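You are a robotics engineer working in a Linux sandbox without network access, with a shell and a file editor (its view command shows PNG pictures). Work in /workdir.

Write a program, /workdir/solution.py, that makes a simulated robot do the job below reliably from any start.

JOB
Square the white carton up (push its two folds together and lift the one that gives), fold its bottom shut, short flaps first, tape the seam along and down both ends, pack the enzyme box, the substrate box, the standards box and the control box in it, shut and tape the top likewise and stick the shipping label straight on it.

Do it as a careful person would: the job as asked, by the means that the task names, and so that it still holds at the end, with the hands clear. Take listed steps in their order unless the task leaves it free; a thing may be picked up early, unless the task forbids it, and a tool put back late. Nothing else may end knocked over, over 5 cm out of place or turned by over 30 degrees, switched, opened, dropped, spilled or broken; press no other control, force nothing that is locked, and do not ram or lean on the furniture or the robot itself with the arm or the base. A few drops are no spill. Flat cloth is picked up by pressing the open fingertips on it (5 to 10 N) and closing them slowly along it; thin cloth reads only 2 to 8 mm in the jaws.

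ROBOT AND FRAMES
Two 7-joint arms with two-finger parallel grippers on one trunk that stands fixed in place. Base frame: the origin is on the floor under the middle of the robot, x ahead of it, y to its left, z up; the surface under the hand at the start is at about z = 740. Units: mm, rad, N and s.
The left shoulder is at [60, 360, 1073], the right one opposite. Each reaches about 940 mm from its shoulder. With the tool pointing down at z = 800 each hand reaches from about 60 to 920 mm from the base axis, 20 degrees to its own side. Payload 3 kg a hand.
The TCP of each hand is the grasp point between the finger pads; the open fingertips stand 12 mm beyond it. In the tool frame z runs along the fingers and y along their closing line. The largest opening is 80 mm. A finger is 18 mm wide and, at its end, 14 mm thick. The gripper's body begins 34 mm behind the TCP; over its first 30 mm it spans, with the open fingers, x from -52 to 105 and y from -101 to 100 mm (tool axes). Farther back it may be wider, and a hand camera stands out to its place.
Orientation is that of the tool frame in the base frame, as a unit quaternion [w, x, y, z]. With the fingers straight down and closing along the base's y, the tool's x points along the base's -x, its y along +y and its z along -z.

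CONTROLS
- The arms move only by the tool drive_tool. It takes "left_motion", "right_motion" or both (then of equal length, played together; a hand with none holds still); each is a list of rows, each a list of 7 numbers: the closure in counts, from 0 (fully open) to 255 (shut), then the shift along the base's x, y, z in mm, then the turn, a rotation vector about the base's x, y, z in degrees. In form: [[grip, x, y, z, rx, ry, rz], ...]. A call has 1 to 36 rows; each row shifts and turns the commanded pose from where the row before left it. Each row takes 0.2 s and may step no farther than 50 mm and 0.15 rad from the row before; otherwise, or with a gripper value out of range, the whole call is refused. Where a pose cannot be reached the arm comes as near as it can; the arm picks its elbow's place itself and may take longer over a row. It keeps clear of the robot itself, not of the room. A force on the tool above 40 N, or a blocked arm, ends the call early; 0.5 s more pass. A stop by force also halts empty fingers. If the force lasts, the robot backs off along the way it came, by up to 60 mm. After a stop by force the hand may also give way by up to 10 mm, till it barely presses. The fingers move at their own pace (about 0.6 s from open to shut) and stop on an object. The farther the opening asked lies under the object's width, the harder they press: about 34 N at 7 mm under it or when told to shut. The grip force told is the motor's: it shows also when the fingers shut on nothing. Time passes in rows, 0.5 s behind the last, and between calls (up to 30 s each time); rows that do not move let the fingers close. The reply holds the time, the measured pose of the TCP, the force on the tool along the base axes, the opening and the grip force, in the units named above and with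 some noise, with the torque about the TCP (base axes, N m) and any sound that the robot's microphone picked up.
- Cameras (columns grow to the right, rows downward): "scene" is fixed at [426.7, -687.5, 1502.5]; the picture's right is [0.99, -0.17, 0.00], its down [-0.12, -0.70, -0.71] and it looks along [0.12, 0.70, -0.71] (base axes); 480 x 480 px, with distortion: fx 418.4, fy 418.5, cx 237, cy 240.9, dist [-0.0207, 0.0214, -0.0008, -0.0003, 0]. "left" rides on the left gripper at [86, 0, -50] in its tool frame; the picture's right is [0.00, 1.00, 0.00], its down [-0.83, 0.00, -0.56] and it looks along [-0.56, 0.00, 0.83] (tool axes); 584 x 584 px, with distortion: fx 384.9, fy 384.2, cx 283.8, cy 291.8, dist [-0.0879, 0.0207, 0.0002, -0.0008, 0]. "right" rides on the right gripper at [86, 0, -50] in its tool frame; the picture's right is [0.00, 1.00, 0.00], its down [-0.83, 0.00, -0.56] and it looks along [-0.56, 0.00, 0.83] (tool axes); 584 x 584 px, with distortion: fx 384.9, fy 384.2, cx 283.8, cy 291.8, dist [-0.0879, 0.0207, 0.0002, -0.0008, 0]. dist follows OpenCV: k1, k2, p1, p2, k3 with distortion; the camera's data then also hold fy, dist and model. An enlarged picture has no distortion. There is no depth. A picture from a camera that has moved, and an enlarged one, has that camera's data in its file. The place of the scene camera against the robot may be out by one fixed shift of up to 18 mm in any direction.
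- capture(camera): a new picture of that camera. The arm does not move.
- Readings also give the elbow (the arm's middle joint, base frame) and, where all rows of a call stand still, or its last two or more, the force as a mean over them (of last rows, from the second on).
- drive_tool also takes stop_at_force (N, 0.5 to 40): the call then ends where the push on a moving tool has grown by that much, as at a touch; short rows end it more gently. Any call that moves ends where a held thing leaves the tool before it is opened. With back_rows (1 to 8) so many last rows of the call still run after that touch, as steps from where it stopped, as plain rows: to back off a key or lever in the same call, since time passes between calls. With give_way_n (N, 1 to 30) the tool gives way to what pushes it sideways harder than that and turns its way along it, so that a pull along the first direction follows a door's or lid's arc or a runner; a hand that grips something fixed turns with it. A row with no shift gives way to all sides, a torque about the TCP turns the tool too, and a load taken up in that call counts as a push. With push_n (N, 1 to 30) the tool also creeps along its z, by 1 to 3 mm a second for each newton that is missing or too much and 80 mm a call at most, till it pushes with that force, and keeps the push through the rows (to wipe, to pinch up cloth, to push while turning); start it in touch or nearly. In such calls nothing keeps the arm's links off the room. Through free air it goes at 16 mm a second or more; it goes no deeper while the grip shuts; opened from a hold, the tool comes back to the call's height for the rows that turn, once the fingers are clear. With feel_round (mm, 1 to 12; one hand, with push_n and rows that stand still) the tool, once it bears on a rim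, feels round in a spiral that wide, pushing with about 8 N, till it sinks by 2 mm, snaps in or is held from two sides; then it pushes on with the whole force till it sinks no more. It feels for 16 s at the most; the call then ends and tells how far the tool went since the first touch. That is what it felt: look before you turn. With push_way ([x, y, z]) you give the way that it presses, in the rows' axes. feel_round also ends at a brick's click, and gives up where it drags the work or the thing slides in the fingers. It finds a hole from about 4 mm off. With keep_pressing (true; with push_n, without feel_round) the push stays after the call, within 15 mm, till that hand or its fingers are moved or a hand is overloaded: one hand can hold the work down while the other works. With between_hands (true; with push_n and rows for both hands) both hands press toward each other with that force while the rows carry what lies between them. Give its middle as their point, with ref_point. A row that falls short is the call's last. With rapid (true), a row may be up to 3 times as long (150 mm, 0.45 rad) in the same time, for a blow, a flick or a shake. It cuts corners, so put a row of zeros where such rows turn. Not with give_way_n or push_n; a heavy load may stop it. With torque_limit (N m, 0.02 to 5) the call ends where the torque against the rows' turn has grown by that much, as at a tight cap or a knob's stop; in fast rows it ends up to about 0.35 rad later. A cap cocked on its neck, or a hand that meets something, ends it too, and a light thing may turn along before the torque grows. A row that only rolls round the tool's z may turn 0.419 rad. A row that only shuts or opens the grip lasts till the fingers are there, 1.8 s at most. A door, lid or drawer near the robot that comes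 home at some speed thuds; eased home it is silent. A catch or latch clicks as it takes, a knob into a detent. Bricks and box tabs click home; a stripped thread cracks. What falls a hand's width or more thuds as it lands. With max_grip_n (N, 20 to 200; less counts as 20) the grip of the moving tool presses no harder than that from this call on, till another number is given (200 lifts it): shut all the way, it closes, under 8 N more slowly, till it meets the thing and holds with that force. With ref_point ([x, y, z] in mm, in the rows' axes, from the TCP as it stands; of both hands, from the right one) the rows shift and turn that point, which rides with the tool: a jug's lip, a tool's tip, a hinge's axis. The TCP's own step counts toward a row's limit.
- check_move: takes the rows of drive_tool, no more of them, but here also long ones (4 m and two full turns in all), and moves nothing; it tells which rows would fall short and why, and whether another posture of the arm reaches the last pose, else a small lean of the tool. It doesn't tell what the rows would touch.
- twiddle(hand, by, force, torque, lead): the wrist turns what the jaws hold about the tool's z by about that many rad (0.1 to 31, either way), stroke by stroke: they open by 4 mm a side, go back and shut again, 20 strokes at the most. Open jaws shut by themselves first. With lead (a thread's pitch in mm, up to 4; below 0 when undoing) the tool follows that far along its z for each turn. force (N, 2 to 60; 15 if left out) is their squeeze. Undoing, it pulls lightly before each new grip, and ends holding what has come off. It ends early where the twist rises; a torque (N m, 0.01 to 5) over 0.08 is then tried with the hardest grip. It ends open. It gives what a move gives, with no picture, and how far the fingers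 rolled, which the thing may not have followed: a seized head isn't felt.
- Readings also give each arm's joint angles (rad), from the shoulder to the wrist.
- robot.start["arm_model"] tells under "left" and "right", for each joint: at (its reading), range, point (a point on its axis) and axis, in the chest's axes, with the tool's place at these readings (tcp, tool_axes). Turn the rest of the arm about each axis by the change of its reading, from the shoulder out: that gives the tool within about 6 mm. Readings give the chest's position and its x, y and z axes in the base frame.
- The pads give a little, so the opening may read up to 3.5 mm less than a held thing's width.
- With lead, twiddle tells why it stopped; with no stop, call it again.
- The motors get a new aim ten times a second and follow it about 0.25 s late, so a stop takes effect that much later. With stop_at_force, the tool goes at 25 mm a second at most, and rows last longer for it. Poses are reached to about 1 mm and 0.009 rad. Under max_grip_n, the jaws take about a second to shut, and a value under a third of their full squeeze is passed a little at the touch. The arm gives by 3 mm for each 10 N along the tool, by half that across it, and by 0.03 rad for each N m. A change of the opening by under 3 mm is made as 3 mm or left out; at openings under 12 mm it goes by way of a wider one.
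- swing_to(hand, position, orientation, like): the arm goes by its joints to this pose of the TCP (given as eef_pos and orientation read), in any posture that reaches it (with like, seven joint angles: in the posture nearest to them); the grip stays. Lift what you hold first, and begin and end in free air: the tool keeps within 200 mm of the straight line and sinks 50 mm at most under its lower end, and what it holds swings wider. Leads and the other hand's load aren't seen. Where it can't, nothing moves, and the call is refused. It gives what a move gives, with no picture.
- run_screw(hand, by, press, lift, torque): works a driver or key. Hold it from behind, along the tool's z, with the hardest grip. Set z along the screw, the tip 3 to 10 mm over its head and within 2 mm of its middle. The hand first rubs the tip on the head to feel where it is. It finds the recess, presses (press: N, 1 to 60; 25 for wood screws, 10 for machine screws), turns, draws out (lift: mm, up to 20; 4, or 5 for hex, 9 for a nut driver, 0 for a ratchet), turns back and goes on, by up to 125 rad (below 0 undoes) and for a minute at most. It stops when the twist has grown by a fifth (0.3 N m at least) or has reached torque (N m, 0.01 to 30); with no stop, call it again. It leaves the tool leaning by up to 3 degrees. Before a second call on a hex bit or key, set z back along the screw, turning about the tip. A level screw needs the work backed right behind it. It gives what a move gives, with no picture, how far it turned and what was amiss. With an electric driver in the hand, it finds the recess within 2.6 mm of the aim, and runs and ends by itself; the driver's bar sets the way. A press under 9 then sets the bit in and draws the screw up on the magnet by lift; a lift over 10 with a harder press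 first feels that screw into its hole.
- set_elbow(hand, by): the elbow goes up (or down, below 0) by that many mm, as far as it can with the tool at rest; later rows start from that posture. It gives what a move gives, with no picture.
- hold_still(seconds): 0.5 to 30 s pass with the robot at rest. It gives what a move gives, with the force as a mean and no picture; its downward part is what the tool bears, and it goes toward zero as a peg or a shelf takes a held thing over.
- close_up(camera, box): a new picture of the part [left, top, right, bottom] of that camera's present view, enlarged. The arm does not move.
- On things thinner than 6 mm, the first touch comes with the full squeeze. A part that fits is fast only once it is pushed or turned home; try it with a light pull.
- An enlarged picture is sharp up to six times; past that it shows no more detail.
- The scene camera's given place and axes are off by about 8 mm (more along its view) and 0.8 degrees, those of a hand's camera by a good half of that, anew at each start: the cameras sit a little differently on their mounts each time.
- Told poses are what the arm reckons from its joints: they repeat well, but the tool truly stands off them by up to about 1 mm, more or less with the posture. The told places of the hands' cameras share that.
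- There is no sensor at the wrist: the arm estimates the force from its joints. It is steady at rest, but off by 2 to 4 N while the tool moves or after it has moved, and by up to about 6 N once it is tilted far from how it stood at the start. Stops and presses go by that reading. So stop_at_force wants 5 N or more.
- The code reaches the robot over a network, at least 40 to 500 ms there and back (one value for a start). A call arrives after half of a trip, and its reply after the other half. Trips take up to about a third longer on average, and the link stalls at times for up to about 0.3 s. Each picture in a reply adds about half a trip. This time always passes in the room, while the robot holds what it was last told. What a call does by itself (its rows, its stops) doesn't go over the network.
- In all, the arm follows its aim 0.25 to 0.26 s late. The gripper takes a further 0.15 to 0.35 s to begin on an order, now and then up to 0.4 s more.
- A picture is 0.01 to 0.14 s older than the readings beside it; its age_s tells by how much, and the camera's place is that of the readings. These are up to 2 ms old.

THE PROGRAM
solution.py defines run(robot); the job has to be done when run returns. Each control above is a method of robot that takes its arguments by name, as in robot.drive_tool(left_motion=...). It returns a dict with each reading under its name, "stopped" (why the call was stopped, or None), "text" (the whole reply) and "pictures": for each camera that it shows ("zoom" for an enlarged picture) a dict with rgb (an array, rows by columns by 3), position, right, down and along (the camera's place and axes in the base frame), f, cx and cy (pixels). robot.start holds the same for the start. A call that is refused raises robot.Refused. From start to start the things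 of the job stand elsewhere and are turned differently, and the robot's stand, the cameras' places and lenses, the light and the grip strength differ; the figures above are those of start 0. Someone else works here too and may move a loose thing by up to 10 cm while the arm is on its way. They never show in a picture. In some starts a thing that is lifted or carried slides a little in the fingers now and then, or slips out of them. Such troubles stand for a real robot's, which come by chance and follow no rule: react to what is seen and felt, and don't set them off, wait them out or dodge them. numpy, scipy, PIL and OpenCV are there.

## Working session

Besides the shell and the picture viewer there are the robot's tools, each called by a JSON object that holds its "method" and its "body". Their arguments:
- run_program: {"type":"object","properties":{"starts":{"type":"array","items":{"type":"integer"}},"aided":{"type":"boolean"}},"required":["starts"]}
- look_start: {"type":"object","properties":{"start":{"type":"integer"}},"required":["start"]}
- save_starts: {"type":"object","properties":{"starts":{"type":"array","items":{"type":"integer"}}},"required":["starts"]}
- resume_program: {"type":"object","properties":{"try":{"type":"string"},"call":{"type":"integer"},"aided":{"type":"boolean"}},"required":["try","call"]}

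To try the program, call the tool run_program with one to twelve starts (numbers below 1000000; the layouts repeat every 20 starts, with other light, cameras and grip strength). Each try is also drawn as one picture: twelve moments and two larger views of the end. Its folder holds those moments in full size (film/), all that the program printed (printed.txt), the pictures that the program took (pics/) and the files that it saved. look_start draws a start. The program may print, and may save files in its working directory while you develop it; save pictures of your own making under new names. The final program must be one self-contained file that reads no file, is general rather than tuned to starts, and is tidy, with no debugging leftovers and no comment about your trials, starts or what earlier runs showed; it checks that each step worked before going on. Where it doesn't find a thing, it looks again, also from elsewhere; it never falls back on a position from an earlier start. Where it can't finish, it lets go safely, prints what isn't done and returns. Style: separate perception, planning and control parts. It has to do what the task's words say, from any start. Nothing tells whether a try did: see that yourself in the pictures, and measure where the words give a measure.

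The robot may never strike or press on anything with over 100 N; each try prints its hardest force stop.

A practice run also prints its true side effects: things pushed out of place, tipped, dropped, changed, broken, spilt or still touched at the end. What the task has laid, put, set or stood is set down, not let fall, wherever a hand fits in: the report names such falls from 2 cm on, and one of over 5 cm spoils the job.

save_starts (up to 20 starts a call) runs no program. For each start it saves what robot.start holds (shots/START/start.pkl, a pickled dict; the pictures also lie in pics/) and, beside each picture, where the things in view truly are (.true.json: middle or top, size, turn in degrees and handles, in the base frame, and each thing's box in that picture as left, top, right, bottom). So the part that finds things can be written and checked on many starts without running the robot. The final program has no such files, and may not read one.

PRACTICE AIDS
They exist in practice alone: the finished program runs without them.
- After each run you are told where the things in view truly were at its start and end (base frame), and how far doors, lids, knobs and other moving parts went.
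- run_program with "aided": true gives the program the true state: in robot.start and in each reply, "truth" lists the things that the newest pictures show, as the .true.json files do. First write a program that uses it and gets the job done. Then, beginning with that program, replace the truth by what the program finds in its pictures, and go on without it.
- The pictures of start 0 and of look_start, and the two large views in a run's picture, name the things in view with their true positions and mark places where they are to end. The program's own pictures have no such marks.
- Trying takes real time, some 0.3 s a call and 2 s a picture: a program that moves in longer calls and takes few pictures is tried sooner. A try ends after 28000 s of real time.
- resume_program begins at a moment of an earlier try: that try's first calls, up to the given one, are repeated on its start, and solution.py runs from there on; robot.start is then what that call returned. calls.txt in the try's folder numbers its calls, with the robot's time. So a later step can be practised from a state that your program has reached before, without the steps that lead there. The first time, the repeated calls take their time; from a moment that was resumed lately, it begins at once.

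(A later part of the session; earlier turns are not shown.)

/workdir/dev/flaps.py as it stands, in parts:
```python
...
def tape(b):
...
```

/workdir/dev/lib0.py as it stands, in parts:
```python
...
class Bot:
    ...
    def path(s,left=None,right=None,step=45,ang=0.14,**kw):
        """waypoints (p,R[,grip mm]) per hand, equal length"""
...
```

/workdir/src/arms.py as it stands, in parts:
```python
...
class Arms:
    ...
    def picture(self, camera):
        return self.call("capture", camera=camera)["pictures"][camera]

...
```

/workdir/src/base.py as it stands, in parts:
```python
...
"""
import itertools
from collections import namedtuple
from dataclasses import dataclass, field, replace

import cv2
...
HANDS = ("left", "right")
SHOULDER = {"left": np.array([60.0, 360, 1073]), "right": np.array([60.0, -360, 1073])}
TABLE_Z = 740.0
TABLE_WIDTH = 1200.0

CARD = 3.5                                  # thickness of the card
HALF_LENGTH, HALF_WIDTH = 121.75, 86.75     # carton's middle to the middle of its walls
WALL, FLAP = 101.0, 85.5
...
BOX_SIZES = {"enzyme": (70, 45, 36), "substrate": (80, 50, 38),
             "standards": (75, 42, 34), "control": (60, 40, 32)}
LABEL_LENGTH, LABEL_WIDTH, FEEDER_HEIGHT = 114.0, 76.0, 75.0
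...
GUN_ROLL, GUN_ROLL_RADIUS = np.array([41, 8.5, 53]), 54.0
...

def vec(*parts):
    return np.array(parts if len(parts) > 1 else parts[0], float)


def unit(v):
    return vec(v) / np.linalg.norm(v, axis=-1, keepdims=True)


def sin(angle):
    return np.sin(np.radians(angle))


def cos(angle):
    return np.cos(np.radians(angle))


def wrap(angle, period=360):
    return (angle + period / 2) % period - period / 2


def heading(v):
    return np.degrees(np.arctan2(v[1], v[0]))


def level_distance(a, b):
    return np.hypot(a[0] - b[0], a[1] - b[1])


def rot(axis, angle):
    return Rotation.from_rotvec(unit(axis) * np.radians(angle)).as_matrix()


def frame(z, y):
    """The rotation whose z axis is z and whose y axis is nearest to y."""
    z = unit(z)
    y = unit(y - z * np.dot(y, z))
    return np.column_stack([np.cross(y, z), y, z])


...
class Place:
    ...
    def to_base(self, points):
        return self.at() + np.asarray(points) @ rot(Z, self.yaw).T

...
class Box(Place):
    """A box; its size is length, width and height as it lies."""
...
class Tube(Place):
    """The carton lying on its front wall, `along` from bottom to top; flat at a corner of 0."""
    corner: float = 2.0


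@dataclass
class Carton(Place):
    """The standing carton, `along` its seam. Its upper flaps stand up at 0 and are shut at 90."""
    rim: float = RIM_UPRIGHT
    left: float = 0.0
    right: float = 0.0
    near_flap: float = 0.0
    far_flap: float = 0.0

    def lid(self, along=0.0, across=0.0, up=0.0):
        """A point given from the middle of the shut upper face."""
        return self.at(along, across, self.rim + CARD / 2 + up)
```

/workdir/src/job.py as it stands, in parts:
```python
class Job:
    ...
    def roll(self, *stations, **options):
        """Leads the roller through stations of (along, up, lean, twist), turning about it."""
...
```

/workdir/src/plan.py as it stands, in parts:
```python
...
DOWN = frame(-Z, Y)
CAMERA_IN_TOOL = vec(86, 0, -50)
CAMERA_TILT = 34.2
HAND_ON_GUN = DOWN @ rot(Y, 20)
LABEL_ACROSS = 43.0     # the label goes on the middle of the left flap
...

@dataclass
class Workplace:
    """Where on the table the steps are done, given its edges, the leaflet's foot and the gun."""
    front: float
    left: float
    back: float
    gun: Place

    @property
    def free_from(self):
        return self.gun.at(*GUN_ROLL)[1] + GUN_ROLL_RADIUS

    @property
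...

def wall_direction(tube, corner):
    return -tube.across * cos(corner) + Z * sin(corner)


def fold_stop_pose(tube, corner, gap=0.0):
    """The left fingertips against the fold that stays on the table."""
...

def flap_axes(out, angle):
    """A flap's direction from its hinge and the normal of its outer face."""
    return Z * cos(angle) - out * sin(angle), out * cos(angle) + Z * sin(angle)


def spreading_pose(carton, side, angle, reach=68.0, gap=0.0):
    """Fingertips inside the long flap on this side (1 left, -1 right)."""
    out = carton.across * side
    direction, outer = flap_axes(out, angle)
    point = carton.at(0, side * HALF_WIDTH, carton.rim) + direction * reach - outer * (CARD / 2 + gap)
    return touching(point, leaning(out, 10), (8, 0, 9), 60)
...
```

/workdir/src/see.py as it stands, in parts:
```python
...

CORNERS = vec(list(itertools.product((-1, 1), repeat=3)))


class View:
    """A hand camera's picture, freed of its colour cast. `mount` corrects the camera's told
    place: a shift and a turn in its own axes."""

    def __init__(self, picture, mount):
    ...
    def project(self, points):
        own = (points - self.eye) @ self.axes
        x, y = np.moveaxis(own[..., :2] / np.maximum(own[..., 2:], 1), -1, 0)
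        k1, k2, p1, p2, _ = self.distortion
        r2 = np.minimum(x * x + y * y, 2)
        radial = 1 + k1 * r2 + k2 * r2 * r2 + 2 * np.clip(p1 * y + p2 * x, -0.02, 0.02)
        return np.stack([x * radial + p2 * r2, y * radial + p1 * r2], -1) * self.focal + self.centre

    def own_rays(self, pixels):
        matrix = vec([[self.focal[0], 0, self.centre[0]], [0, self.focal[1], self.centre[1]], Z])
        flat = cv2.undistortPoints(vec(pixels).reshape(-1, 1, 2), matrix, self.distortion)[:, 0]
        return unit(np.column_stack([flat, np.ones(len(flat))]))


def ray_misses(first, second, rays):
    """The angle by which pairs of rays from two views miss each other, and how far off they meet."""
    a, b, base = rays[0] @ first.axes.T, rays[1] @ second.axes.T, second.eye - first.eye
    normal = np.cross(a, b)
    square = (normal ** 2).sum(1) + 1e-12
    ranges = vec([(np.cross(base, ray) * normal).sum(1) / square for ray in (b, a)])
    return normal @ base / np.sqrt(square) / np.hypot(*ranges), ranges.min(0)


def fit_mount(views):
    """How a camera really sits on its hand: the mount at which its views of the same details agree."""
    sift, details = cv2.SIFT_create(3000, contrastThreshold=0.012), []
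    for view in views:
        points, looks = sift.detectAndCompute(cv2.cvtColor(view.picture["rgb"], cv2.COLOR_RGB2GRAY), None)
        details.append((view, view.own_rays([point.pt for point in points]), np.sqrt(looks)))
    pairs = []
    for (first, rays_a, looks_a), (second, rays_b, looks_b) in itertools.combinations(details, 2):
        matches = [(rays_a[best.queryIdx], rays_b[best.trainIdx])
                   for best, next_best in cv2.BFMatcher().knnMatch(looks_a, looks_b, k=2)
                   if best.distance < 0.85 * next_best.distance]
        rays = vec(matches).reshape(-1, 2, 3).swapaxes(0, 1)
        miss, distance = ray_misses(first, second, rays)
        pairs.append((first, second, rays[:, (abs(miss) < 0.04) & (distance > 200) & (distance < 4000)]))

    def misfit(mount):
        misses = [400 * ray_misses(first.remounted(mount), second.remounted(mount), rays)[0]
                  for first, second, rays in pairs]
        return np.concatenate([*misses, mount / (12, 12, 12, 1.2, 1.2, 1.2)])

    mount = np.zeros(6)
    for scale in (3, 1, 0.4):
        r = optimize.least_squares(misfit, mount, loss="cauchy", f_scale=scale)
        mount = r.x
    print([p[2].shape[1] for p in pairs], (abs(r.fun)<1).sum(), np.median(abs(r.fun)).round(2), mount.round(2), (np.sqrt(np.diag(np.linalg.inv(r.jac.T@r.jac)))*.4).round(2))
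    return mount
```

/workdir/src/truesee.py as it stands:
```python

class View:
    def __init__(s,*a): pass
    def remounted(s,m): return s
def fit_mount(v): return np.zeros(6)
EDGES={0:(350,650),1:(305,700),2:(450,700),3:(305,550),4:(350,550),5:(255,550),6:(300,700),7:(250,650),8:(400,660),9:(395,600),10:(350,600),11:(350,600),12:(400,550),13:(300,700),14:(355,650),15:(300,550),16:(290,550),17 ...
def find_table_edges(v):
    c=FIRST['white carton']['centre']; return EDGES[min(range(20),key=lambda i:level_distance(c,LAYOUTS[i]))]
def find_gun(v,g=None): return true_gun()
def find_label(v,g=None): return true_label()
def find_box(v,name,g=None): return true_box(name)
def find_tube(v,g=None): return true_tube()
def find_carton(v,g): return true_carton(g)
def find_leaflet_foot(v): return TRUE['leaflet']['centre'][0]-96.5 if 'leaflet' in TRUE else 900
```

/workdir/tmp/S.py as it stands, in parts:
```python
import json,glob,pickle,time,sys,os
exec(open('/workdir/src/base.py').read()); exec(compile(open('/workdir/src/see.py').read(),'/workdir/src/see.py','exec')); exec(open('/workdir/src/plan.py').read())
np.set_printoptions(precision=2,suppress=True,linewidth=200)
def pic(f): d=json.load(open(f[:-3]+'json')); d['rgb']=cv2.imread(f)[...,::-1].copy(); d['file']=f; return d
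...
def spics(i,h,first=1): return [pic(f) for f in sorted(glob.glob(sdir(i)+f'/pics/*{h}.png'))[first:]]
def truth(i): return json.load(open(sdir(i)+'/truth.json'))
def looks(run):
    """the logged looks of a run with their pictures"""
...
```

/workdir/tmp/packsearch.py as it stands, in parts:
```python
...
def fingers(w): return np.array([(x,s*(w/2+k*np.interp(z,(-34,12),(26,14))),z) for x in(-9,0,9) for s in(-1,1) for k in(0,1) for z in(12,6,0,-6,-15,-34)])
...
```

View /workdir/tmp/m1.jpg

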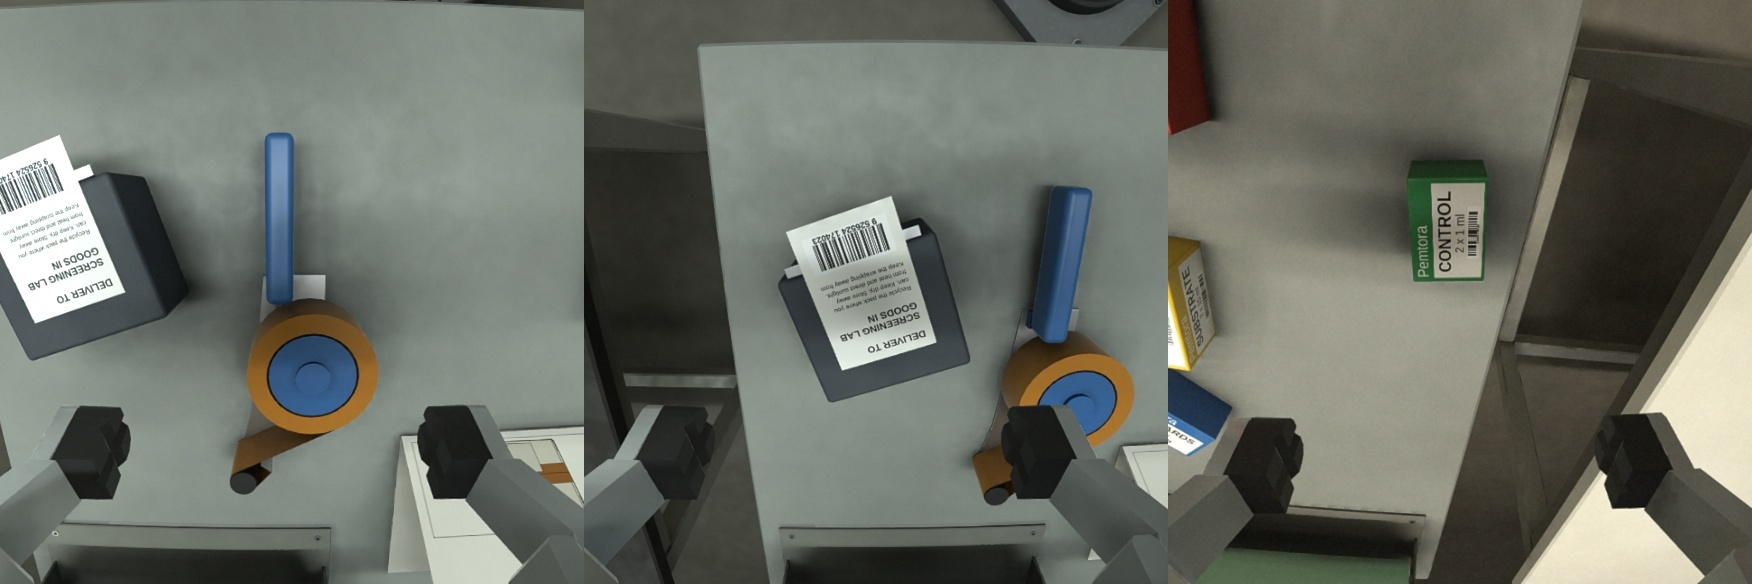

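```bash
cd /workdir && python3 - <<'E'
import sys; sys.path.insert(0,'tmp'); from ed import *
sub('see','''        r = optimize.least_squares(misfit, mount, loss="cauchy", f_scale=scale)
        mount = r.x
''','''        mount = optimize.least_squares(misfit, mount, loss="cauchy", f_scale=scale).x
''')
s=open('src/see.py').read(); s='\n'.join(l for l in s.split('\n') if 'print([p[2]' not in l)
s=s.replace('''CORNERS = vec(list(itertools.product((-1, 1), repeat=3)))
''','''CORNERS = vec(list(itertools.product((-1, 1), repeat=3)))
HUES = {"enzyme": (0, 16), "substrate": (49, 11), "standards": (214, 25), "control": (128, 32),
        "gun": (214, 25), "tape": (30, 11)}     # middle and half width
MAP_STEP = 4
MAP = np.moveaxis(np.mgrid[120:1150:MAP_STEP, -820:860:MAP_STEP, 0:1], 0, -1)[:, :, 0] + TABLE_Z * Z
DIRECTIONS = 12     # edges are sorted into so many directions
''')
s=s.replace('''        return unit(np.column_stack([flat, np.ones(len(flat))]))
''','''        return unit(np.column_stack([flat, np.ones(len(flat))]))

    def level_points(self, pixels, up):
        """Where the pixels' rays come down to this height over the table."""
        rays = self.own_rays(pixels) @ self.axes.T
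        return self.eye + rays * (TABLE_Z + up - self.eye[2]) / np.minimum(rays[:, 2:], -1e-3)

    def shows(self, points):
        return sample(self.unhidden, self.project(points)) > 0

    @cached_property
    def unhidden(self):
        """The pixels that are clear of the picture's border and of the hand's open fingers."""
        mask = np.pad(np.ones(np.subtract(self.picture["rgb"].shape[:2], 8), np.uint8), 4)
        tool = frame(self.axes[:, 2], self.axes[:, 0]) @ rot(Y, CAMERA_TILT)
        for side in (1, -1):
            finger = (CORNERS * (12, 15, 28) + (0, 51 * side, -14) - CAMERA_IN_TOOL) @ tool.T + self.eye
            cv2.fillConvexPoly(mask, cv2.convexHull(self.project(finger).astype(np.int32)), 0)
        return mask

    @cached_property
    def rgb(self):
        rgb = cv2.GaussianBlur(self.picture["rgb"].astype(np.float32), (0, 0), 0.7)
        plain = rgb[(rgb.min(2) > 0.6 * rgb.max(2)) & (rgb.min(2) > 0.7 * np.median(rgb)) & (rgb.max(2) < 245)]
        return rgb / np.median(plain / plain.mean(1, keepdims=True), axis=0)

    def coloured(self, thing):
        hue, spread = HUES[thing]
        hsv = cv2.cvtColor(self.rgb, cv2.COLOR_RGB2HSV)
        strong = hsv[..., 1] * hsv[..., 2] > 0.24 * (hsv[..., 2] + 25)
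        return (strong & (abs(wrap(hsv[..., 0] - hue)) < spread)).astype(np.uint8)

    def patches(self, thing):
        """The pixels of each patch that has this thing's colour."""
        _, numbers, stats, _ = cv2.connectedComponentsWithStats(self.coloured(thing))
        return [np.argwhere(numbers == i)[:, ::-1] for i in np.flatnonzero(stats[:, 4] > 30) if i]

    @cached_property
    def shade(self):
        return np.log(self.rgb + 25)

    @cached_property
    def edge_distances(self):
        """For each direction, how far each pixel is from an edge that runs that way."""
        slopes = [cv2.Sobel(cv2.GaussianBlur(self.shade.mean(2), (0, 0), 1.0), -1, *order) for order in ((1, 0), (0, 1))]
        edges = cv2.Canny(*((1000 * slope).astype(np.int16) for slope in slopes), 70, 160, L2gradient=True) > 0
        across = np.degrees(np.arctan2(slopes[1], slopes[0]))
        others = [~(edges & (abs(wrap(across - 180 * i / DIRECTIONS, 180)) < 16)) for i in range(DIRECTIONS)]
        return np.stack([cv2.distanceTransform(other.astype(np.uint8), cv2.DIST_L2, 3) for other in others], -1)


def sample(image, pixels, *layer):
    """The image at the nearest pixels, or at its border for those outside."""
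    at = np.clip(np.rint(pixels).astype(int), 0, np.subtract(image.shape[1::-1], 1))
    return image[(at[..., 1], at[..., 0], *layer)]


def varied(thing, names, numbers):
    return replace(thing, **dict(zip(names, map(float, numbers))))


def adjust(thing, names, misfit, scale):
    """Changes the named numbers of a thing till its misfit is least, outliers aside."""
    start = vec([getattr(thing, name) for name in names])
    result = optimize.least_squares(lambda change: np.r_[misfit(varied(thing, names, start + change)), 0.02 * change],
                                    0 * start, loss="cauchy", f_scale=scale, x_scale=5.0, ftol=1e-4)
    return varied(thing, names, start + result.x)


# ---- the cameras' mounts ----
''')
s=s.replace("mounts ----\n\n\n","mounts ----\n\n")
s+='''

# ---- searching the whole table ----

def best_match(views, up, layers_of, template, yaws, allowed):
    """Where a template of weighted points best fits what the views show at this height."""
    points = MAP + up * Z
    seen = [view.shows(points)[..., None] for view in views]
    layers = sum(layers_of(view, view.project(points)) * s for view, s in zip(views, seen)) / (sum(seen) + 1)
    best, reach = (-np.inf, None), int(np.linalg.norm(template(0)[0], axis=1).max() / MAP_STEP) + 1
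    for yaw in yaws:
        offsets, weights = template(yaw)
        kernel = np.zeros((2 * reach + 1, 2 * reach + 1, layers.shape[2]))
        np.add.at(kernel, tuple(np.rint(offsets[:, :2] / MAP_STEP).astype(int).T + reach), weights / len(weights))
        score = allowed(MAP) * sum(cv2.filter2D(layers[..., i], -1, kernel[..., i], borderType=cv2.BORDER_CONSTANT)
                                   for i in range(layers.shape[2]))
        if score.max() > best[0]:
            best = score.max(), Place(*MAP.reshape(-1, 3)[score.argmax(), :2], yaw)
    STAT['match'] = best[0]
    return best[1]


def match_outline(views, corners, up, yaws, allowed):
    """Where a level outline lies that has its bright side on the left."""
    def slopes(view, pixels):
        slope = np.stack(np.gradient(cv2.GaussianBlur(sample(view.shade, pixels).mean(2), (0, 0), 1.0)), -1)
        return slope / (np.linalg.norm(slope, axis=2, keepdims=True) + 0.04)

    corners = np.pad(vec(corners), ((0, 0), (0, 1)))
    points, normals = vec([(point, np.cross(Z, unit(b - a))) for a, b in zip(corners, corners[1:])
                           for point in np.linspace(a, b, int(level_distance(a, b) / 2))]).swapaxes(0, 1)
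    return best_match(views, up, slopes, lambda yaw: (points @ rot(Z, yaw).T, (normals @ rot(Z, yaw).T)[:, :2]),
                      yaws, allowed)


def rectangle(x0, x1, y0, y1):
    return [(x0, y0), (x1, y0), (x1, y1), (x0, y1), (x0, y0)]


def circle(middle, radius):
    return vec([middle + radius * vec(cos(a), sin(a), 0) for a in range(0, 360, 8)])


def find_table(views):
    """The table's edges and the foot of the leaflet that stands on it."""
    corner = match_outline(views, [(400, 0), (0, 0), (0, -TABLE_WIDTH), (400, -TABLE_WIDTH)], 0, [0],
                           lambda points: (points[..., 0] < 600) & (points[..., 1] > 300))
    middle = corner.at(480, -TABLE_WIDTH / 2)
    foot = match_outline(views, [(0, 210), (0, -210)], 2, range(-20, 21, 2),
                         lambda points: (abs(points - middle) < (110, 120, 1)).all(-1))
    return Table(corner.x, corner.y, foot)


# ---- fitting slabs to edges ----

def slab(origin, axes, *spans):
    """A cuboid as its three half edges and its middle, in columns."""
    axes, spans = np.transpose(axes), vec(spans)
    return np.column_stack([axes * np.ptp(spans, axis=1) / 2, origin + axes @ spans.mean(1)])


class Outline:
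    """Points on those edges of a thing's slabs that a view shows."""

    def __init__(self, view, slabs):
        inverse = np.linalg.inv(slabs[:, :, :3])
        eyes = np.einsum("sij,sj->si", inverse, view.eye - slabs[:, :, 3])
        marks = []
        for index, axis, a, b in itertools.product(range(len(slabs)), range(3), (1, -1), (1, -1)):
            length = 2 * np.linalg.norm(slabs[index, :, axis])
            if (a * eyes[index, axis - 2] > 1) != (b * eyes[index, axis - 1] > 1):
                marks += [(index, axis, *np.roll((t, a, b), axis), 1) for t in np.linspace(-1, 1, int(length / 7))[1:-1]]
        marks = vec(marks)
        self.view, self.index, self.own = view, marks[:, 0].astype(int), marks[:, 2:]
        points = self.points(slabs)
        ways = np.einsum("sij,pj->psi", inverse, points - view.eye) + 1e-9
        entry, exit_ = np.sort([(-1 - eyes) / ways, (1 - eyes) / ways], axis=0)
        hidden = (entry.max(2) < np.minimum(exit_.min(2) - 1e-4, 0.99)).any(1)
        run = view.project(points + unit(slabs[self.index, :, marks[:, 1].astype(int)])) - view.project(points)
        keep = ~hidden & view.shows(points)
        self.index, self.own, self.normals = self.index[keep], self.own[keep], unit(run[keep, ::-1] * (1, -1))

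    def points(self, slabs):
        return np.einsum("pij,pj->pi", slabs[self.index], self.own)

    def nearness(self, points, reach):
        """From 1 for points that fall on an edge of their direction to 0 at `reach` pixels from one."""
        direction = np.rint(heading(self.normals.T) * DIRECTIONS / 180).astype(int) % DIRECTIONS
        return np.maximum(1 - (sample(self.view.edge_distances, self.view.project(points), direction) / reach) ** 2, 0)

    def snap(self, slabs, reach):
        """The edge pixels nearby across the outline, and how far each can be trusted."""
        pixels, steps = self.view.project(self.points(slabs)), np.arange(-reach - 1, reach + 1.1, 0.25)
        grid = pixels[:, None] + self.normals[:, None] * steps[:, None]
        aside = self.normals[:, None, ::-1] * (1, -1)
        profile = np.mean([cv2.remap(self.view.shade, (grid + t * aside).astype(np.float32), None, cv2.INTER_CUBIC,
                                     borderMode=cv2.BORDER_REPLICATE) for t in (-3, -1, 1, 3)], axis=0)
        contrast, steps = np.linalg.norm(profile[:, 8:] - profile[:, :-8], axis=2), steps[4:-4]
        peaks = (contrast == ndimage.maximum_filter1d(contrast, 9, mode="constant", cval=0)) & (abs(steps) < reach)
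        trust = peaks * contrast ** 2 / (contrast ** 2 + 0.2 ** 2)
        best = (trust * (1 - 0.6 * (steps / reach) ** 2)).argmax(1)
        return pixels + self.normals * steps[best, None], trust[np.arange(len(best)), best]


def outlines(views, slabs):
    found = [outline for outline in (Outline(view, slabs) for view in views) if len(outline.index) > 5]
    if not found:
        raise NotSeen("it is out of view")
    return found


def edge_support(views, slabs, reach=3.0):
    """The share of the outlines that lies on edges."""
    return np.concatenate([o.nearness(o.points(slabs), reach) for o in outlines(views, slabs)]).mean()


def search_place(views, slabs_of, thing, distance, angle):
    """The place within this distance and angle at which the thing's outline best meets edges."""
    slabs, step = slabs_of(thing), min(distance / 6, 8)
    shifts = vec(list(itertools.product(*[np.arange(-distance, distance + 1, step)] * 2, [0])))
    shown, best = outlines(views, slabs), (-1, None)
    for turn in np.arange(-angle, angle + 0.1, min(angle / 3, 3)):
        score = sum(o.nearness((o.points(slabs) - thing.at()) @ rot(Z, turn).T + thing.at() + shifts[:, None],
                               step + 1).sum(1) for o in shown)
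        if score.max() > best[0]:
            best = score.max(), (*(thing.at() + shifts[score.argmax()])[:2], thing.yaw + turn)
    return varied(thing, PLACE, best[1])


def search_angle(views, slabs_of, thing, name, angles):
    """The best of these angles for a part that turns."""
    def merit(angle):
        slabs = slabs_of(varied(thing, [name], [angle]))
        return (sum((o.nearness(o.points(slabs), 5) - 0.4).sum() for o in outlines(views, slabs))
                - 0.03 * abs(angle - getattr(thing, name)))

    return varied(thing, [name], [max(angles, key=merit)])


def fit_edges(views, slabs_of, thing, names):
    for reach in (8, 5, 3, 3):
        slabs = slabs_of(thing)
        found = [(outline, *outline.snap(slabs, reach)) for outline in outlines(views, slabs)]

        def misfit(candidate):
            moved = slabs_of(candidate)
            return np.concatenate([((o.view.project(o.points(moved)) - pixels) * o.normals).sum(1) * trust
                                   for o, pixels, trust in found])

        thing = adjust(thing, names, misfit, reach / 4)
    return thing


def first_supported(views, slabs_of, candidates, least, name):
    for thing in candidates:
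        STAT['support'] = edge_support(views, slabs_of(thing)); STAT['last'] = thing
        if edge_support(views, slabs_of(thing)) > least:
            return thing
    raise NotSeen(f"the {name} isn't to be seen")


def tube_slabs(tube):
    slant, half = tube.wall_direction(tube.corner), WALL / 2 + FLAP
    level, rising = (tube.along, tube.across, Z), (tube.along, slant, np.cross(slant, tube.along))
    return vec([slab(tube.at(), level, (-half, half), (-120, 120), (0, CARD)),
                slab(tube.at(up=CARD) + 170 * slant, level, (-half, half), (-120, 120), (0, CARD)),
                *(slab(tube.at(0, 120 * side, CARD), rising, (CARD - half, half - CARD), (0, 170), (0, CARD * side))
                  for side in (1, -1))])


def find_tube(views, guess):
    def candidates():
        for distance, angle in ((18, 6), (130, 36)):
            tube = search_place(views, tube_slabs, guess, distance, angle)
            if not guess.flat:
                tube = search_angle(views, tube_slabs, tube, "corner", range(2, 135, 2))
            yield fit_edges(views, tube_slabs, tube, PLACE if guess.flat else (*PLACE, "corner"))

    return first_supported(views, tube_slabs, candidates(), 0.5, "carton")


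def search_tube(views, table):
    place = match_outline(views, rectangle(-135, 135, -290, 120), 12, range(-60, 61, 2), table.holds)
    return find_tube(views, Tube(place.x, place.y, place.yaw))


def carton_slabs(carton):
    across, slabs, half = rot(Z, carton.skew) @ carton.across, [], (-CARD / 2, CARD / 2)
    sides = [(across * HALF_WIDTH, carton.along, 120, carton.rim, (carton.left, carton.right)),
             (carton.along * HALF_LENGTH, -across, 85, carton.rim - CARD, (carton.far_flap, carton.near_flap))]
    for offset, run, length, rim, angles in sides:
        for side, angle in zip((1, -1), angles):
            foot, out = carton.at() + offset * side, np.cross(Z, run) * side
            slabs += [slab(foot, (run, Z, out), (-length, length), (0, rim), half),
                      slab(foot + rim * Z, (run, *flap_axes(out, angle)), (SLOT - length, length - SLOT), (0, FLAP), half)]
    return vec(slabs)


SLOT = 2
FLAPS = ("left", "right", "near_flap", "far_flap")


def find_carton(views, guess):
    def candidates():
        for distance, angle in ((18, 6), (130, 36)):
            carton = search_place(views, carton_slabs, guess, distance, angle)
            for name in FLAPS:
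                if name in FLAPS[:2] or min(carton.left, carton.right) < 35:
                    carton = search_angle(views, carton_slabs, carton, name, range(-70, 103 if name in FLAPS[2:] else 91, 4))
            flaps = FLAPS if min(carton.left, carton.right) < 35 else FLAPS[:2]
            yield fit_edges(views, carton_slabs, carton, (*PLACE, "skew", *flaps))

    return first_supported(views, carton_slabs, candidates(), 0.5, "carton")


def label_slabs(label):
    return slab(label.at(up=FEEDER_HEIGHT), (label.along, label.across, Z), vec(-1, 1) * LABEL_LENGTH / 2,
                vec(-1, 1) * LABEL_WIDTH / 2, (0, 0.1))[None]


def find_label(views, allowed):
    outline = rectangle(-LABEL_LENGTH / 2, LABEL_LENGTH / 2, -LABEL_WIDTH / 2, LABEL_WIDTH / 2)
    label = match_outline(views, outline, FEEDER_HEIGHT, range(-75, 76, 5), allowed)
    return first_supported(views, label_slabs, [fit_edges(views, label_slabs, label, PLACE)], 0.6, "label")


# ---- fitting coloured things to their patches ----

COMPASS = circle(0 * X, 1)[:, :2].T


def fit_patches(thing, shapes):
    """Fits a thing to (view, its points, pixels): they have to reach equally far in all directions.
    Returns the typical miss in pixels too."""
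    extents = [(pixels @ COMPASS).max(0) for _, _, pixels in shapes]

    def misfit(candidate):
        return np.concatenate([(view.project(candidate.to_base(points)) @ COMPASS).max(0) - extent
                               for (view, points, _), extent in zip(shapes, extents)])

    thing = adjust(adjust(thing, PLACE, misfit, 8), PLACE, misfit, 1.5)
    return np.minimum(abs(misfit(thing)), 10).mean(), thing


def find_box(views, name, allowed, floor=0.0):
    """The box within the allowed area, however it lies."""
    patches = []
    for view in views:
        for pixels in view.patches(name):
            points = view.level_points(pixels, floor + 25)
            inside = allowed(points)
            if inside.sum() > 30 and inside.mean() > 0.02:
                middle = points[inside].mean(0)
                patches.append((inside.sum() * np.sum((middle - view.eye) ** 2), middle, view, pixels[inside]))
    if not patches:
        raise NotSeen(f"the {name} box isn't to be seen")
    groups = [[p for p in patches if level_distance(p[1], patch[1]) < 60] for patch in patches]
    group = max(groups, key=lambda members: sum(np.sqrt(p[0]) for p in members))
    middle = np.average([p[1] for p in group], 0, [p[0] for p in group])
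    pixels = {view: np.vstack([p[3] for p in group if p[2] is view]) for _, _, view, _ in group}
    length, width, height = BOX_SIZES[name]
    fits = []
    for size, doubt in (((length, width, height), 1), ((length, height, width), 1.5), ((height, width, length), 1.5)):
        shapes = [(view, (CORNERS + Z) * size / 2 + floor * Z, own) for view, own in pixels.items()]
        for yaw in (0, 45, 90, 135):
            miss, box = fit_patches(Box(*middle[:2], yaw, size), shapes)
            fits.append((miss * doubt, box))
    STAT['box'] = [round(min(f[0] for f in fits[i:i + 4]), 1) for i in (0, 4, 8)]
    return min(fits, key=lambda fit: fit[0])[1]


GUN_HUB = circle(GUN_ROLL, 37)
GUN_HANDLE = (CORNERS[:, None] * (59.5, 7, 13) + (-89.5, -18, 29)
              + 4 * unit([c for c in itertools.product((-1, 0, 1), repeat=3) if any(c)])).reshape(-1, 3)


def find_gun(views, allowed):
    """The gun by its blue handle and the blue hub of its roll of tape."""
    blue = np.vstack([np.linspace((-148, -18, 0), (-30, -18, 0), 60), circle(GUN_ROLL, 25)])
    marks = np.vstack([blue, circle(GUN_ROLL, 46)])
    weights = np.eye(2)[(np.arange(len(marks)) >= len(blue)).astype(int)]
    gun = best_match(views, 48, lambda view, pixels: sample(np.dstack([view.coloured("gun"), view.coloured("tape")]), pixels),
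                     lambda yaw: (marks @ rot(Z, yaw).T, weights), range(-90, 91, 3), allowed)
    shapes = []
    for view, part in itertools.product(views, (GUN_HANDLE, GUN_HUB)):
        expected = view.project(gun.to_base(part))
        patches = [p for p in view.patches("gun") if abs((p @ COMPASS).max(0) - (expected @ COMPASS).max(0)).max() < 25]
        if patches and view.shows(gun.to_base(part)).all():
            shapes.append((view, part, max(patches, key=len)))
    if len({id(part) for _, part, _ in shapes}) < 2:
        raise NotSeen("the tape gun isn't to be seen")
    miss, gun = fit_patches(gun, shapes)
    STAT['gun'] = (len(shapes), round(miss, 2))
    return gun
STAT={}
'''
open('src/see.py','w').write(s)
sub('base','import itertools\n','import itertools\n')
sub('base','from dataclasses import dataclass, field, replace\n','from dataclasses import dataclass, replace\nfrom functools import cached_property\n')
sub('base','''def vec(*parts):''','''class NotSeen(Trouble):
    """The pictures don't show the thing."""


def vec(*parts):''')
sub('plan','''CAMERA_IN_TOOL = vec(86, 0, -50)
CAMERA_TILT = 34.2
''','')
sub('base','TABLE_Z = 740.0\n','CAMERA_IN_TOOL, CAMERA_TILT = np.array([86.0, 0, -50]), 34.2\nTABLE_Z = 740.0\n')
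sub('base','''    corner: float = 2.0
''','''    corner: float = 2.0

    @property
    def flat(self):
        return self.corner < 10

    def wall_direction(self, corner):
        return -self.across * cos(corner) + Z * sin(corner)
''')
sub('base','''    far_flap: float = 0.0
''','''    far_flap: float = 0.0
    skew: float = 0.0
''')
sub('base','''@dataclass
class Place:''','''def flap_axes(out, angle):
    """A flap's direction from its hinge and the normal of its outer face."""
    return Z * cos(angle) - out * sin(angle), out * cos(angle) + Z * sin(angle)


PLACE = ("x", "y", "yaw")


@dataclass
class Place:''')
open('src/base.py','a').write('''

@dataclass
class Table:
    front: float
    left: float
    leaflet_foot: Place

    def holds(self, points):
        """Which points lie over the part of the table in front of the rolls at its back."""
        return (abs(points[..., :2] - (self.front + 250, self.left - TABLE_WIDTH / 2)) < (258, TABLE_WIDTH / 2 + 25)).all(-1)
''')
s=open('src/plan.py').read()
s=s.replace('''def wall_direction(tube, corner):
    return -tube.across * cos(corner) + Z * sin(corner)


''','').replace('''def flap_axes(out, angle):
    """A flap's direction from its hinge and the normal of its outer face."""
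    return Z * cos(angle) - out * sin(angle), out * cos(angle) + Z * sin(angle)


''','').replace('wall_direction(tube, ','tube.wall_direction(')
open('src/plan.py','w').write(s)
sub('job','wall_direction(tube, ','tube.wall_direction(')
E
cat >> tmp/S.py <<'E'
def mounts(key,P):
    f=f'/workdir/tmp/cache/{key}.npy'; os.makedirs('/workdir/tmp/cache',exist_ok=True)
    if not os.path.exists(f): np.save(f,[fit_mount([View(p,np.zeros(6)) for p in P(h)]) for h in HANDS])
    return dict(zip(HANDS,np.load(f)))
def sviews(i): m=mounts(f's{i}',lambda h:spics(i,h)); return [View(p,m[h]) for h in HANDS for p in spics(i,h)]
def err(o,t,dy=0,per=360): return '%4.1f %4.1f %4.1f'%(o.x-t['centre'][0],o.y-t['centre'][1],wrap(o.yaw-t['yaw']-dy,per))
def draw(v,slabs,k=1):
    im=cv2.resize(np.clip(v.rgb,0,255).astype(np.uint8)[...,::-1],None,fx=k,fy=k,interpolation=cv2.INTER_CUBIC); o=Outline(v,slabs); P=o.points(slabs)
    for u,n in zip(v.project(P),o.nearness(P,3)): cv2.circle(im,tuple(np.rint(((u+.5)*k-.5)*16).astype(int).tolist()),20,(0,255,0) if n>.4 else (0,0,255),-1,cv2.LINE_AA,4)
    return im
E
cat > tmp/t.py <<'E'
exec(open('/workdir/tmp/S.py').read())
exec([l for l in open('/workdir/src/truesee.py') if l.startswith('EDGES')][0])
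for i in range(20):
    V=sviews(i); T=truth(i); t0=time.time(); tb=find_table(V); f=tb.leaflet_foot
    print(i,tb.front-EDGES[i][0],tb.left-EDGES[i][1],'leaf',f.x-tb.front,f.y-tb.left+600,f.yaw,'%.2f'%STAT['match'],(round(T['leaflet']['centre'][0]-96.5-tb.front),T['leaflet']['yaw']+90) if 'leaflet' in T else '',end=' | ')
    for fn,n,dy,k in((lambda:search_tube(V,tb),'white carton',90,'support'),(lambda:find_label(V,tb.holds),'shipping label',90,'support'),(lambda:find_gun(V,tb.holds),'blue tape gun',0,'gun')):
        try: print(err(fn(),T[n],dy),'%.2f'%STAT['match'],np.round(STAT[k],2),end=' | ')
        except Trouble as e: print(e,STAT.get(k),end=' | ')
    print('%.1f'%(time.time()-t0))
E
time python3 tmp/t.py
```

```text
0 2.0 -2.0 leaf 512.0 -8.0 2 0.63  |  0.3 -1.5  0.5 0.63 0.8 |  0.8 -0.9  0.0 0.63 0.91 |  1.2 -0.5  0.1 0.86 [14.   1.7] | 5.7
1 -5.0 0.0 leaf 428.0 24.0 -12 0.64 (424, -12.0) | -0.3  0.9  0.2 0.61 0.78 | -0.1  0.3 -0.2 0.70 0.91 | -3.5 -0.0  1.5 0.83 [10.    1.66] | 5.6
2 2.0 0.0 leaf 420.0 8.0 0 0.64  |  0.8 -0.4 -0.1 0.61 0.77 |  0.1 -1.8  0.4 0.69 0.86 |  0.7 -0.1  0.4 0.87 [14.    1.67] | 5.6
3 -5.0 -2.0 leaf 508.0 16.0 0 0.64  |  0.7 -1.0 -0.4 0.61 0.82 | -0.2  0.3  0.1 0.54 0.89 | -2.3  0.9  1.0 0.84 [12.    1.81] | 5.6
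4 2.0 -2.0 leaf 464.0 16.0 0 0.61  |  0.1 -1.5 -0.2 0.64 0.79 | -2.1  0.5 -0.9 0.56 0.78 | -1.8  0.1  0.5 0.83 [12.   1.8] | 5.7
5 -3.0 -2.0 leaf 492.0 0.0 2 0.65 (490, 2.0) | -0.3 -1.0  0.1 0.60 0.78 | -0.8 -0.1 -0.5 0.52 0.85 | -4.0 -0.0  0.6 0.67 [6.   1.53] | 5.6
6 0.0 0.0 leaf 468.0 24.0 -10 0.64 (466, -10.0) | -1.4 -0.4  0.5 0.59 0.76 | -0.6  0.1  0.3 0.71 0.92 | -3.4  0.8  0.4 0.85 [11.    1.77] | 5.9
7 -2.0 2.0 leaf 464.0 -4.0 -2 0.61 (464, -1.0) | -3.5  0.9  0.7 0.53 0.68 | -3.7 -1.4 -0.9 0.52 0.73 | -6.0  0.7  0.4 0.78 [8.  1.6] | 5.6
8 4.0 -12.0 leaf 424.0 -24.0 8 0.63  |  0.2 -0.0  0.1 0.61 0.78 | -0.5  0.6 -0.5 0.69 0.91 | -0.9  1.6  0.6 0.87 [13.    1.76] | 5.6
9 5.0 0.0 leaf 512.0 -12.0 0 0.61 (508, -1.0) |  0.5  0.0 -0.3 0.63 0.84 | -0.7  0.8 -0.0 0.62 0.87 | -0.3  1.6  0.6 0.86 [13.    1.84] | 5.6
10 2.0 -4.0 leaf 516.0 20.0 2 0.64  |  2.1 -0.2 -0.3 0.62 0.81 |  1.1  1.0 -0.3 0.61 0.83 | -0.2  1.0  0.6 0.84 [12.    1.88] | 5.7
11 -2.0 -4.0 leaf 504.0 20.0 4 0.63  | -1.3 -3.1  0.3 0.62 0.81 | -1.0 -0.6 -0.3 0.57 0.9 | -4.1 -0.0  1.3 0.83 [9.   1.85] | 5.5
12 0.0 2.0 leaf 392.0 28.0 0 0.62 (388, 1.0) |  0.4 -0.1 -0.4 0.60 0.83 |  0.0  1.0  0.2 0.55 0.9 | -0.3  0.9  0.7 0.87 [12.    1.76] | 5.6
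13 0.0 0.0 leaf 496.0 20.0 2 0.61 (490, 3.0) |  1.3  1.3  0.4 0.61 0.77 |  0.2 -1.2 -0.4 0.66 0.83 | -0.5 -0.2  0.8 0.86 [12.    1.74] | 5.6
14 -3.0 -6.0 leaf 504.0 4.0 0 0.64  |  0.4 -2.3  0.1 0.62 0.78 |  0.3 -1.1 -0.1 0.68 0.91 | -1.1 -0.7  1.1 0.85 [11.    2.07] | 5.9
15 0.0 -2.0 leaf 504.0 0.0 0 0.65  | -0.3 -0.9  0.1 0.66 0.82 | -0.8 -0.5 -0.1 0.54 0.88 | -4.6  0.9  0.7 0.76 [7.   1.48] | 5.5
16 10.0 -2.0 leaf 500.0 -8.0 -4 0.64 (496, -4.0) | -0.2 -1.7  0.0 0.64 0.81 |  0.0  0.3  0.2 0.53 0.89 | -0.8  0.8  0.7 0.84 [12.   1.9] | 5.5
17 0.0 -2.0 leaf 428.0 -20.0 -2 0.63  |  0.1 -1.9 -0.5 0.62 0.81 |  0.1 -0.5  0.3 0.52 0.79 | -1.9  0.1  0.2 0.83 [12.    1.94] | 5.3
18 2.0 -2.0 leaf 512.0 8.0 -2 0.64  |  0.7 -0.8  0.4 0.62 0.81 |  0.1 -0.7  0.3 0.60 0.95 | -1.4  0.4  1.3 0.86 [12.    1.85] | 5.1
19 4.0 -2.0 leaf 456.0 24.0 4 0.65  |  2.1  1.2 -0.3 0.59 0.81 |  0.6 -0.0  0.2 0.65 0.94 | -0.7  0.5  1.4 0.85 [12.    1.96] | 5.1
real	2m19.526s
user	2m23.180s
sys	0m4.951s
```

```bash
cd /workdir && cat > tmp/t.py <<'E'
exec(open('/workdir/tmp/S.py').read())
S=[]
for i in range(20):
    if i==7: continue
    V=sviews(i); t=truth(i)['blue tape gun']; gun=Place(*t['centre'][:2],t['yaw'])
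    for view,(k,part) in itertools.product(V,enumerate((GUN_HANDLE,GUN_HUB))):
        e=view.project(gun.to_base(part)); ps=[p for p in view.patches("gun") if abs((p @ COMPASS).max(0) - (e @ COMPASS).max(0)).max() < 12]
        if ps and view.shows(gun.to_base(part)).all(): S.append((view,k,gun,(max(ps,key=len)@COMPASS).max(0)))
B=unit([c for c in itertools.product((-1, 0, 1), repeat=3) if any(c)])
def f(x):
    parts=((CORNERS[:,None]*x[:3]+x[3:6]+x[6]*B).reshape(-1,3),circle(x[7:10],x[10]))
    return np.concatenate([(v.project(g.to_base(parts[k]))@COMPASS).max(0)-e for v,k,g,e in S])
r=optimize.least_squares(f,[59.5,7,13,-89.5,-18,29,4,41,8.5,53,37],loss='cauchy'); print(r.x,np.abs(r.fun).mean())
for h in HANDS:
    print(fit_mount([View(p,np.zeros(6)) for p in spics(7,h)]),fit_mount([View(p,np.zeros(6)) for p in spics(7,h,0)]),fit_mount([View(pic(e['files'][h]),np.zeros(6)) for e in looks('064')[:4]]))
    print(fit_mount([View(p,np.zeros(6)) for p in spics(12,h)]),fit_mount([View(p,np.zeros(6)) for p in spics(12,h,0)]),fit_mount([View(pic(e['files'][h]),np.zeros(6)) for e in looks('067')[:4]]))
for i in range(20):
    V=sviews(i); T=truth(i); t0=time.time(); tb=find_table(V); g=T['blue tape gun']['centre']; print(i,end=' ')
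    for n in BOX_SIZES:
        try: b=find_box(V,n,lambda p:tb.holds(p)&(p[...,1]>g[1]+100)); print(err(b,T[n+' box'],0,180),*STAT['box'],end=' | ')
        except Trouble as e: print(e,end=' | ')
    print('%.1f'%(time.time()-t0))
E
time python3 tmp/t.py
```

```text
[ 59.42   4.85  10.41 -87.56 -17.88  30.74   5.43  36.3    9.12  53.96  35.32] 0.8032614134758516
[ 4.54 -5.01 -6.84 -0.38 -0.06  0.32] [ 4.45 -4.82 -6.8  -0.35 -0.04  0.25] [ 4.27 -5.07 -5.9  -0.36 -0.04  0.25]
[-0.14 -1.11 -0.86 -0.12  0.68  0.44] [ 0.25 -1.45 -0.35 -0.15  0.65  0.42] [-0.38 -1.06 -0.33 -0.11  0.71  0.47]
[ 0.07 -2.36 -0.07  0.11  0.12  0.04] [ 2.86 -1.17 -1.46  0.24 -0.13 -0.01] [ 0.67 -2.38  0.21  0.13  0.08 -0.02]
[ 3.24  1.77 -1.45  0.08  0.1   0.06] [ 3.05  1.38 -1.78  0.04  0.1   0.07] [ 3.04  1.77 -0.7   0.07  0.1   0.19]
0  1.6 -0.5  1.1 3.0 4.7 8.1 |  2.4 -0.9  0.3 1.1 2.4 8.3 |  1.8  0.4  0.0 2.9 4.4 6.2 | -0.4  1.0  1.3 4.2 6.2 7.3 | 3.1
1 -0.9  0.7 -0.7 1.9 3.0 7.0 | -1.3  1.7 -0.3 1.0 1.8 6.8 | -1.0  1.2 -5.7 2.7 4.3 7.2 | -2.6  2.6 -0.7 5.5 8.5 8.3 | 2.5
2  1.0 -0.2 -0.7 2.2 3.5 7.1 |  2.3  3.0  0.1 3.1 5.4 7.5 |  0.2  2.7  0.1 4.4 7.0 8.4 | 14.8 20.9 -63.6 5.7 8.3 8.8 | 2.8
3 -0.0 -1.8 -0.4 2.9 4.6 8.2 | -0.6 -2.0  2.1 4.9 7.9 8.3 |  1.0 -1.2 -1.2 2.0 2.9 7.2 | -0.2 -5.8  4.1 6.4 9.6 9.5 | 2.9
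4  0.1 -0.6 -0.6 3.0 4.4 8.2 |  1.8 -0.0  0.2 2.6 4.6 8.4 |  0.5 -0.9  0.0 2.2 3.1 8.6 | -1.9 -2.1  1.2 5.3 8.0 8.1 | 3.3
5 -0.2 -0.9  0.2 1.4 2.5 6.5 | -1.2  0.0 -0.5 1.4 3.3 7.0 |  0.4 -0.1 -0.6 1.8 2.6 7.8 |  1.9  2.8  1.2 5.0 7.5 8.5 | 2.9
6 -0.4  0.8  1.4 1.4 2.7 5.4 | -0.3 -1.2  0.8 2.4 4.6 7.8 | -0.8 -0.6 -2.1 2.2 3.3 6.9 |  0.9  3.1  5.4 3.3 5.0 5.8 | 2.5
7 -0.1 -0.2  0.1 1.7 3.1 7.7 | -0.6  2.3 -0.1 3.9 6.1 8.1 | -1.0  1.5  0.7 4.0 6.3 8.8 |  5.4  3.0 -20.7 5.2 7.4 7.6 | 2.6
8  1.4  0.2 -0.4 1.9 3.8 8.5 |  0.6  0.9  0.8 4.6 7.5 10.2 |  1.6 -0.3 -0.9 1.6 2.6 6.2 |  0.1 -1.1  0.1 5.0 7.3 8.0 | 2.9
9 -1.0  2.1  0.6 4.2 6.8 7.6 | -0.6  1.7 -0.3 1.8 4.2 7.1 |  0.9  2.9  1.5 2.4 4.0 6.3 |  4.6  2.4 -4.5 4.2 6.2 6.9 | 2.9
10 -0.3 -0.8  0.4 2.8 4.5 8.2 |  1.1 -0.3 -0.0 1.6 4.2 8.1 |  1.3  2.1 -3.4 2.4 3.3 5.9 |  0.4  2.4  4.0 4.0 5.8 6.2 | 2.7
11 -0.6 -1.3 -0.3 2.5 4.1 5.9 | -0.9 -1.7 -0.4 1.8 4.2 8.3 | -1.0 -1.5  0.1 2.0 3.0 7.5 | -3.3 -1.7 -0.7 3.9 5.3 6.8 | 2.8
12  0.0  1.8 -0.5 3.9 6.2 8.3 |  0.5  1.5  0.5 1.3 3.5 8.2 |  0.5  1.9 -0.2 1.4 2.2 6.6 |  5.8  3.8 63.0 4.5 6.9 7.3 | 2.8
13  1.1  0.6  0.1 1.7 2.7 7.6 | -0.2  0.5  0.7 1.1 3.1 6.6 | -0.2  2.8 -2.6 5.0 7.2 8.5 |  3.8  2.7  1.7 4.3 6.1 6.3 | 2.9
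14 -0.1  0.8 -0.2 4.3 6.4 8.8 |  1.3 -0.3  1.0 1.4 3.7 7.0 | 12.8 -1.7 -24.7 3.6 5.4 6.7 |  4.8  3.9 -3.0 4.1 6.2 7.3 | 2.9
15 -0.7  0.0 -0.6 1.5 2.6 5.4 |  0.2 -0.4 -0.5 1.1 3.2 7.0 | -0.4 -0.6  1.1 1.8 2.3 8.3 |  3.0 -1.3 -2.3 3.7 5.4 6.5 | 3.0
16  0.3 -0.1  0.1 1.3 2.5 8.1 | -1.1  1.0  0.2 1.9 4.0 7.8 | -0.1  0.5  2.1 1.6 2.3 7.1 | -2.7  2.3 -3.1 5.0 7.1 8.3 | 3.0
17 -0.1 -1.4 -1.5 1.6 2.6 6.9 | -0.5 -0.4  0.3 2.4 3.9 6.3 |  0.9  0.1 -2.8 3.0 4.5 8.0 |  1.4 -4.1  0.1 3.9 5.7 6.0 | 3.2
18  0.6 -1.5  0.1 1.3 2.5 7.1 |  1.0 -0.2 -0.0 4.0 6.5 9.1 |  1.3 -0.6  0.1 1.8 2.8 7.4 |  4.5 -2.0 -0.3 3.9 5.5 6.9 | 3.2
19  0.7  1.2  3.8 3.4 5.2 7.6 |  1.8 -1.1  0.3 1.1 2.4 7.9 |  2.0  1.8  1.9 2.1 3.4 5.5 |  3.4  2.3 -3.1 4.4 6.6 7.7 | 2.6
real	1m29.028s
user	1m30.690s
sys	0m3.208s
```

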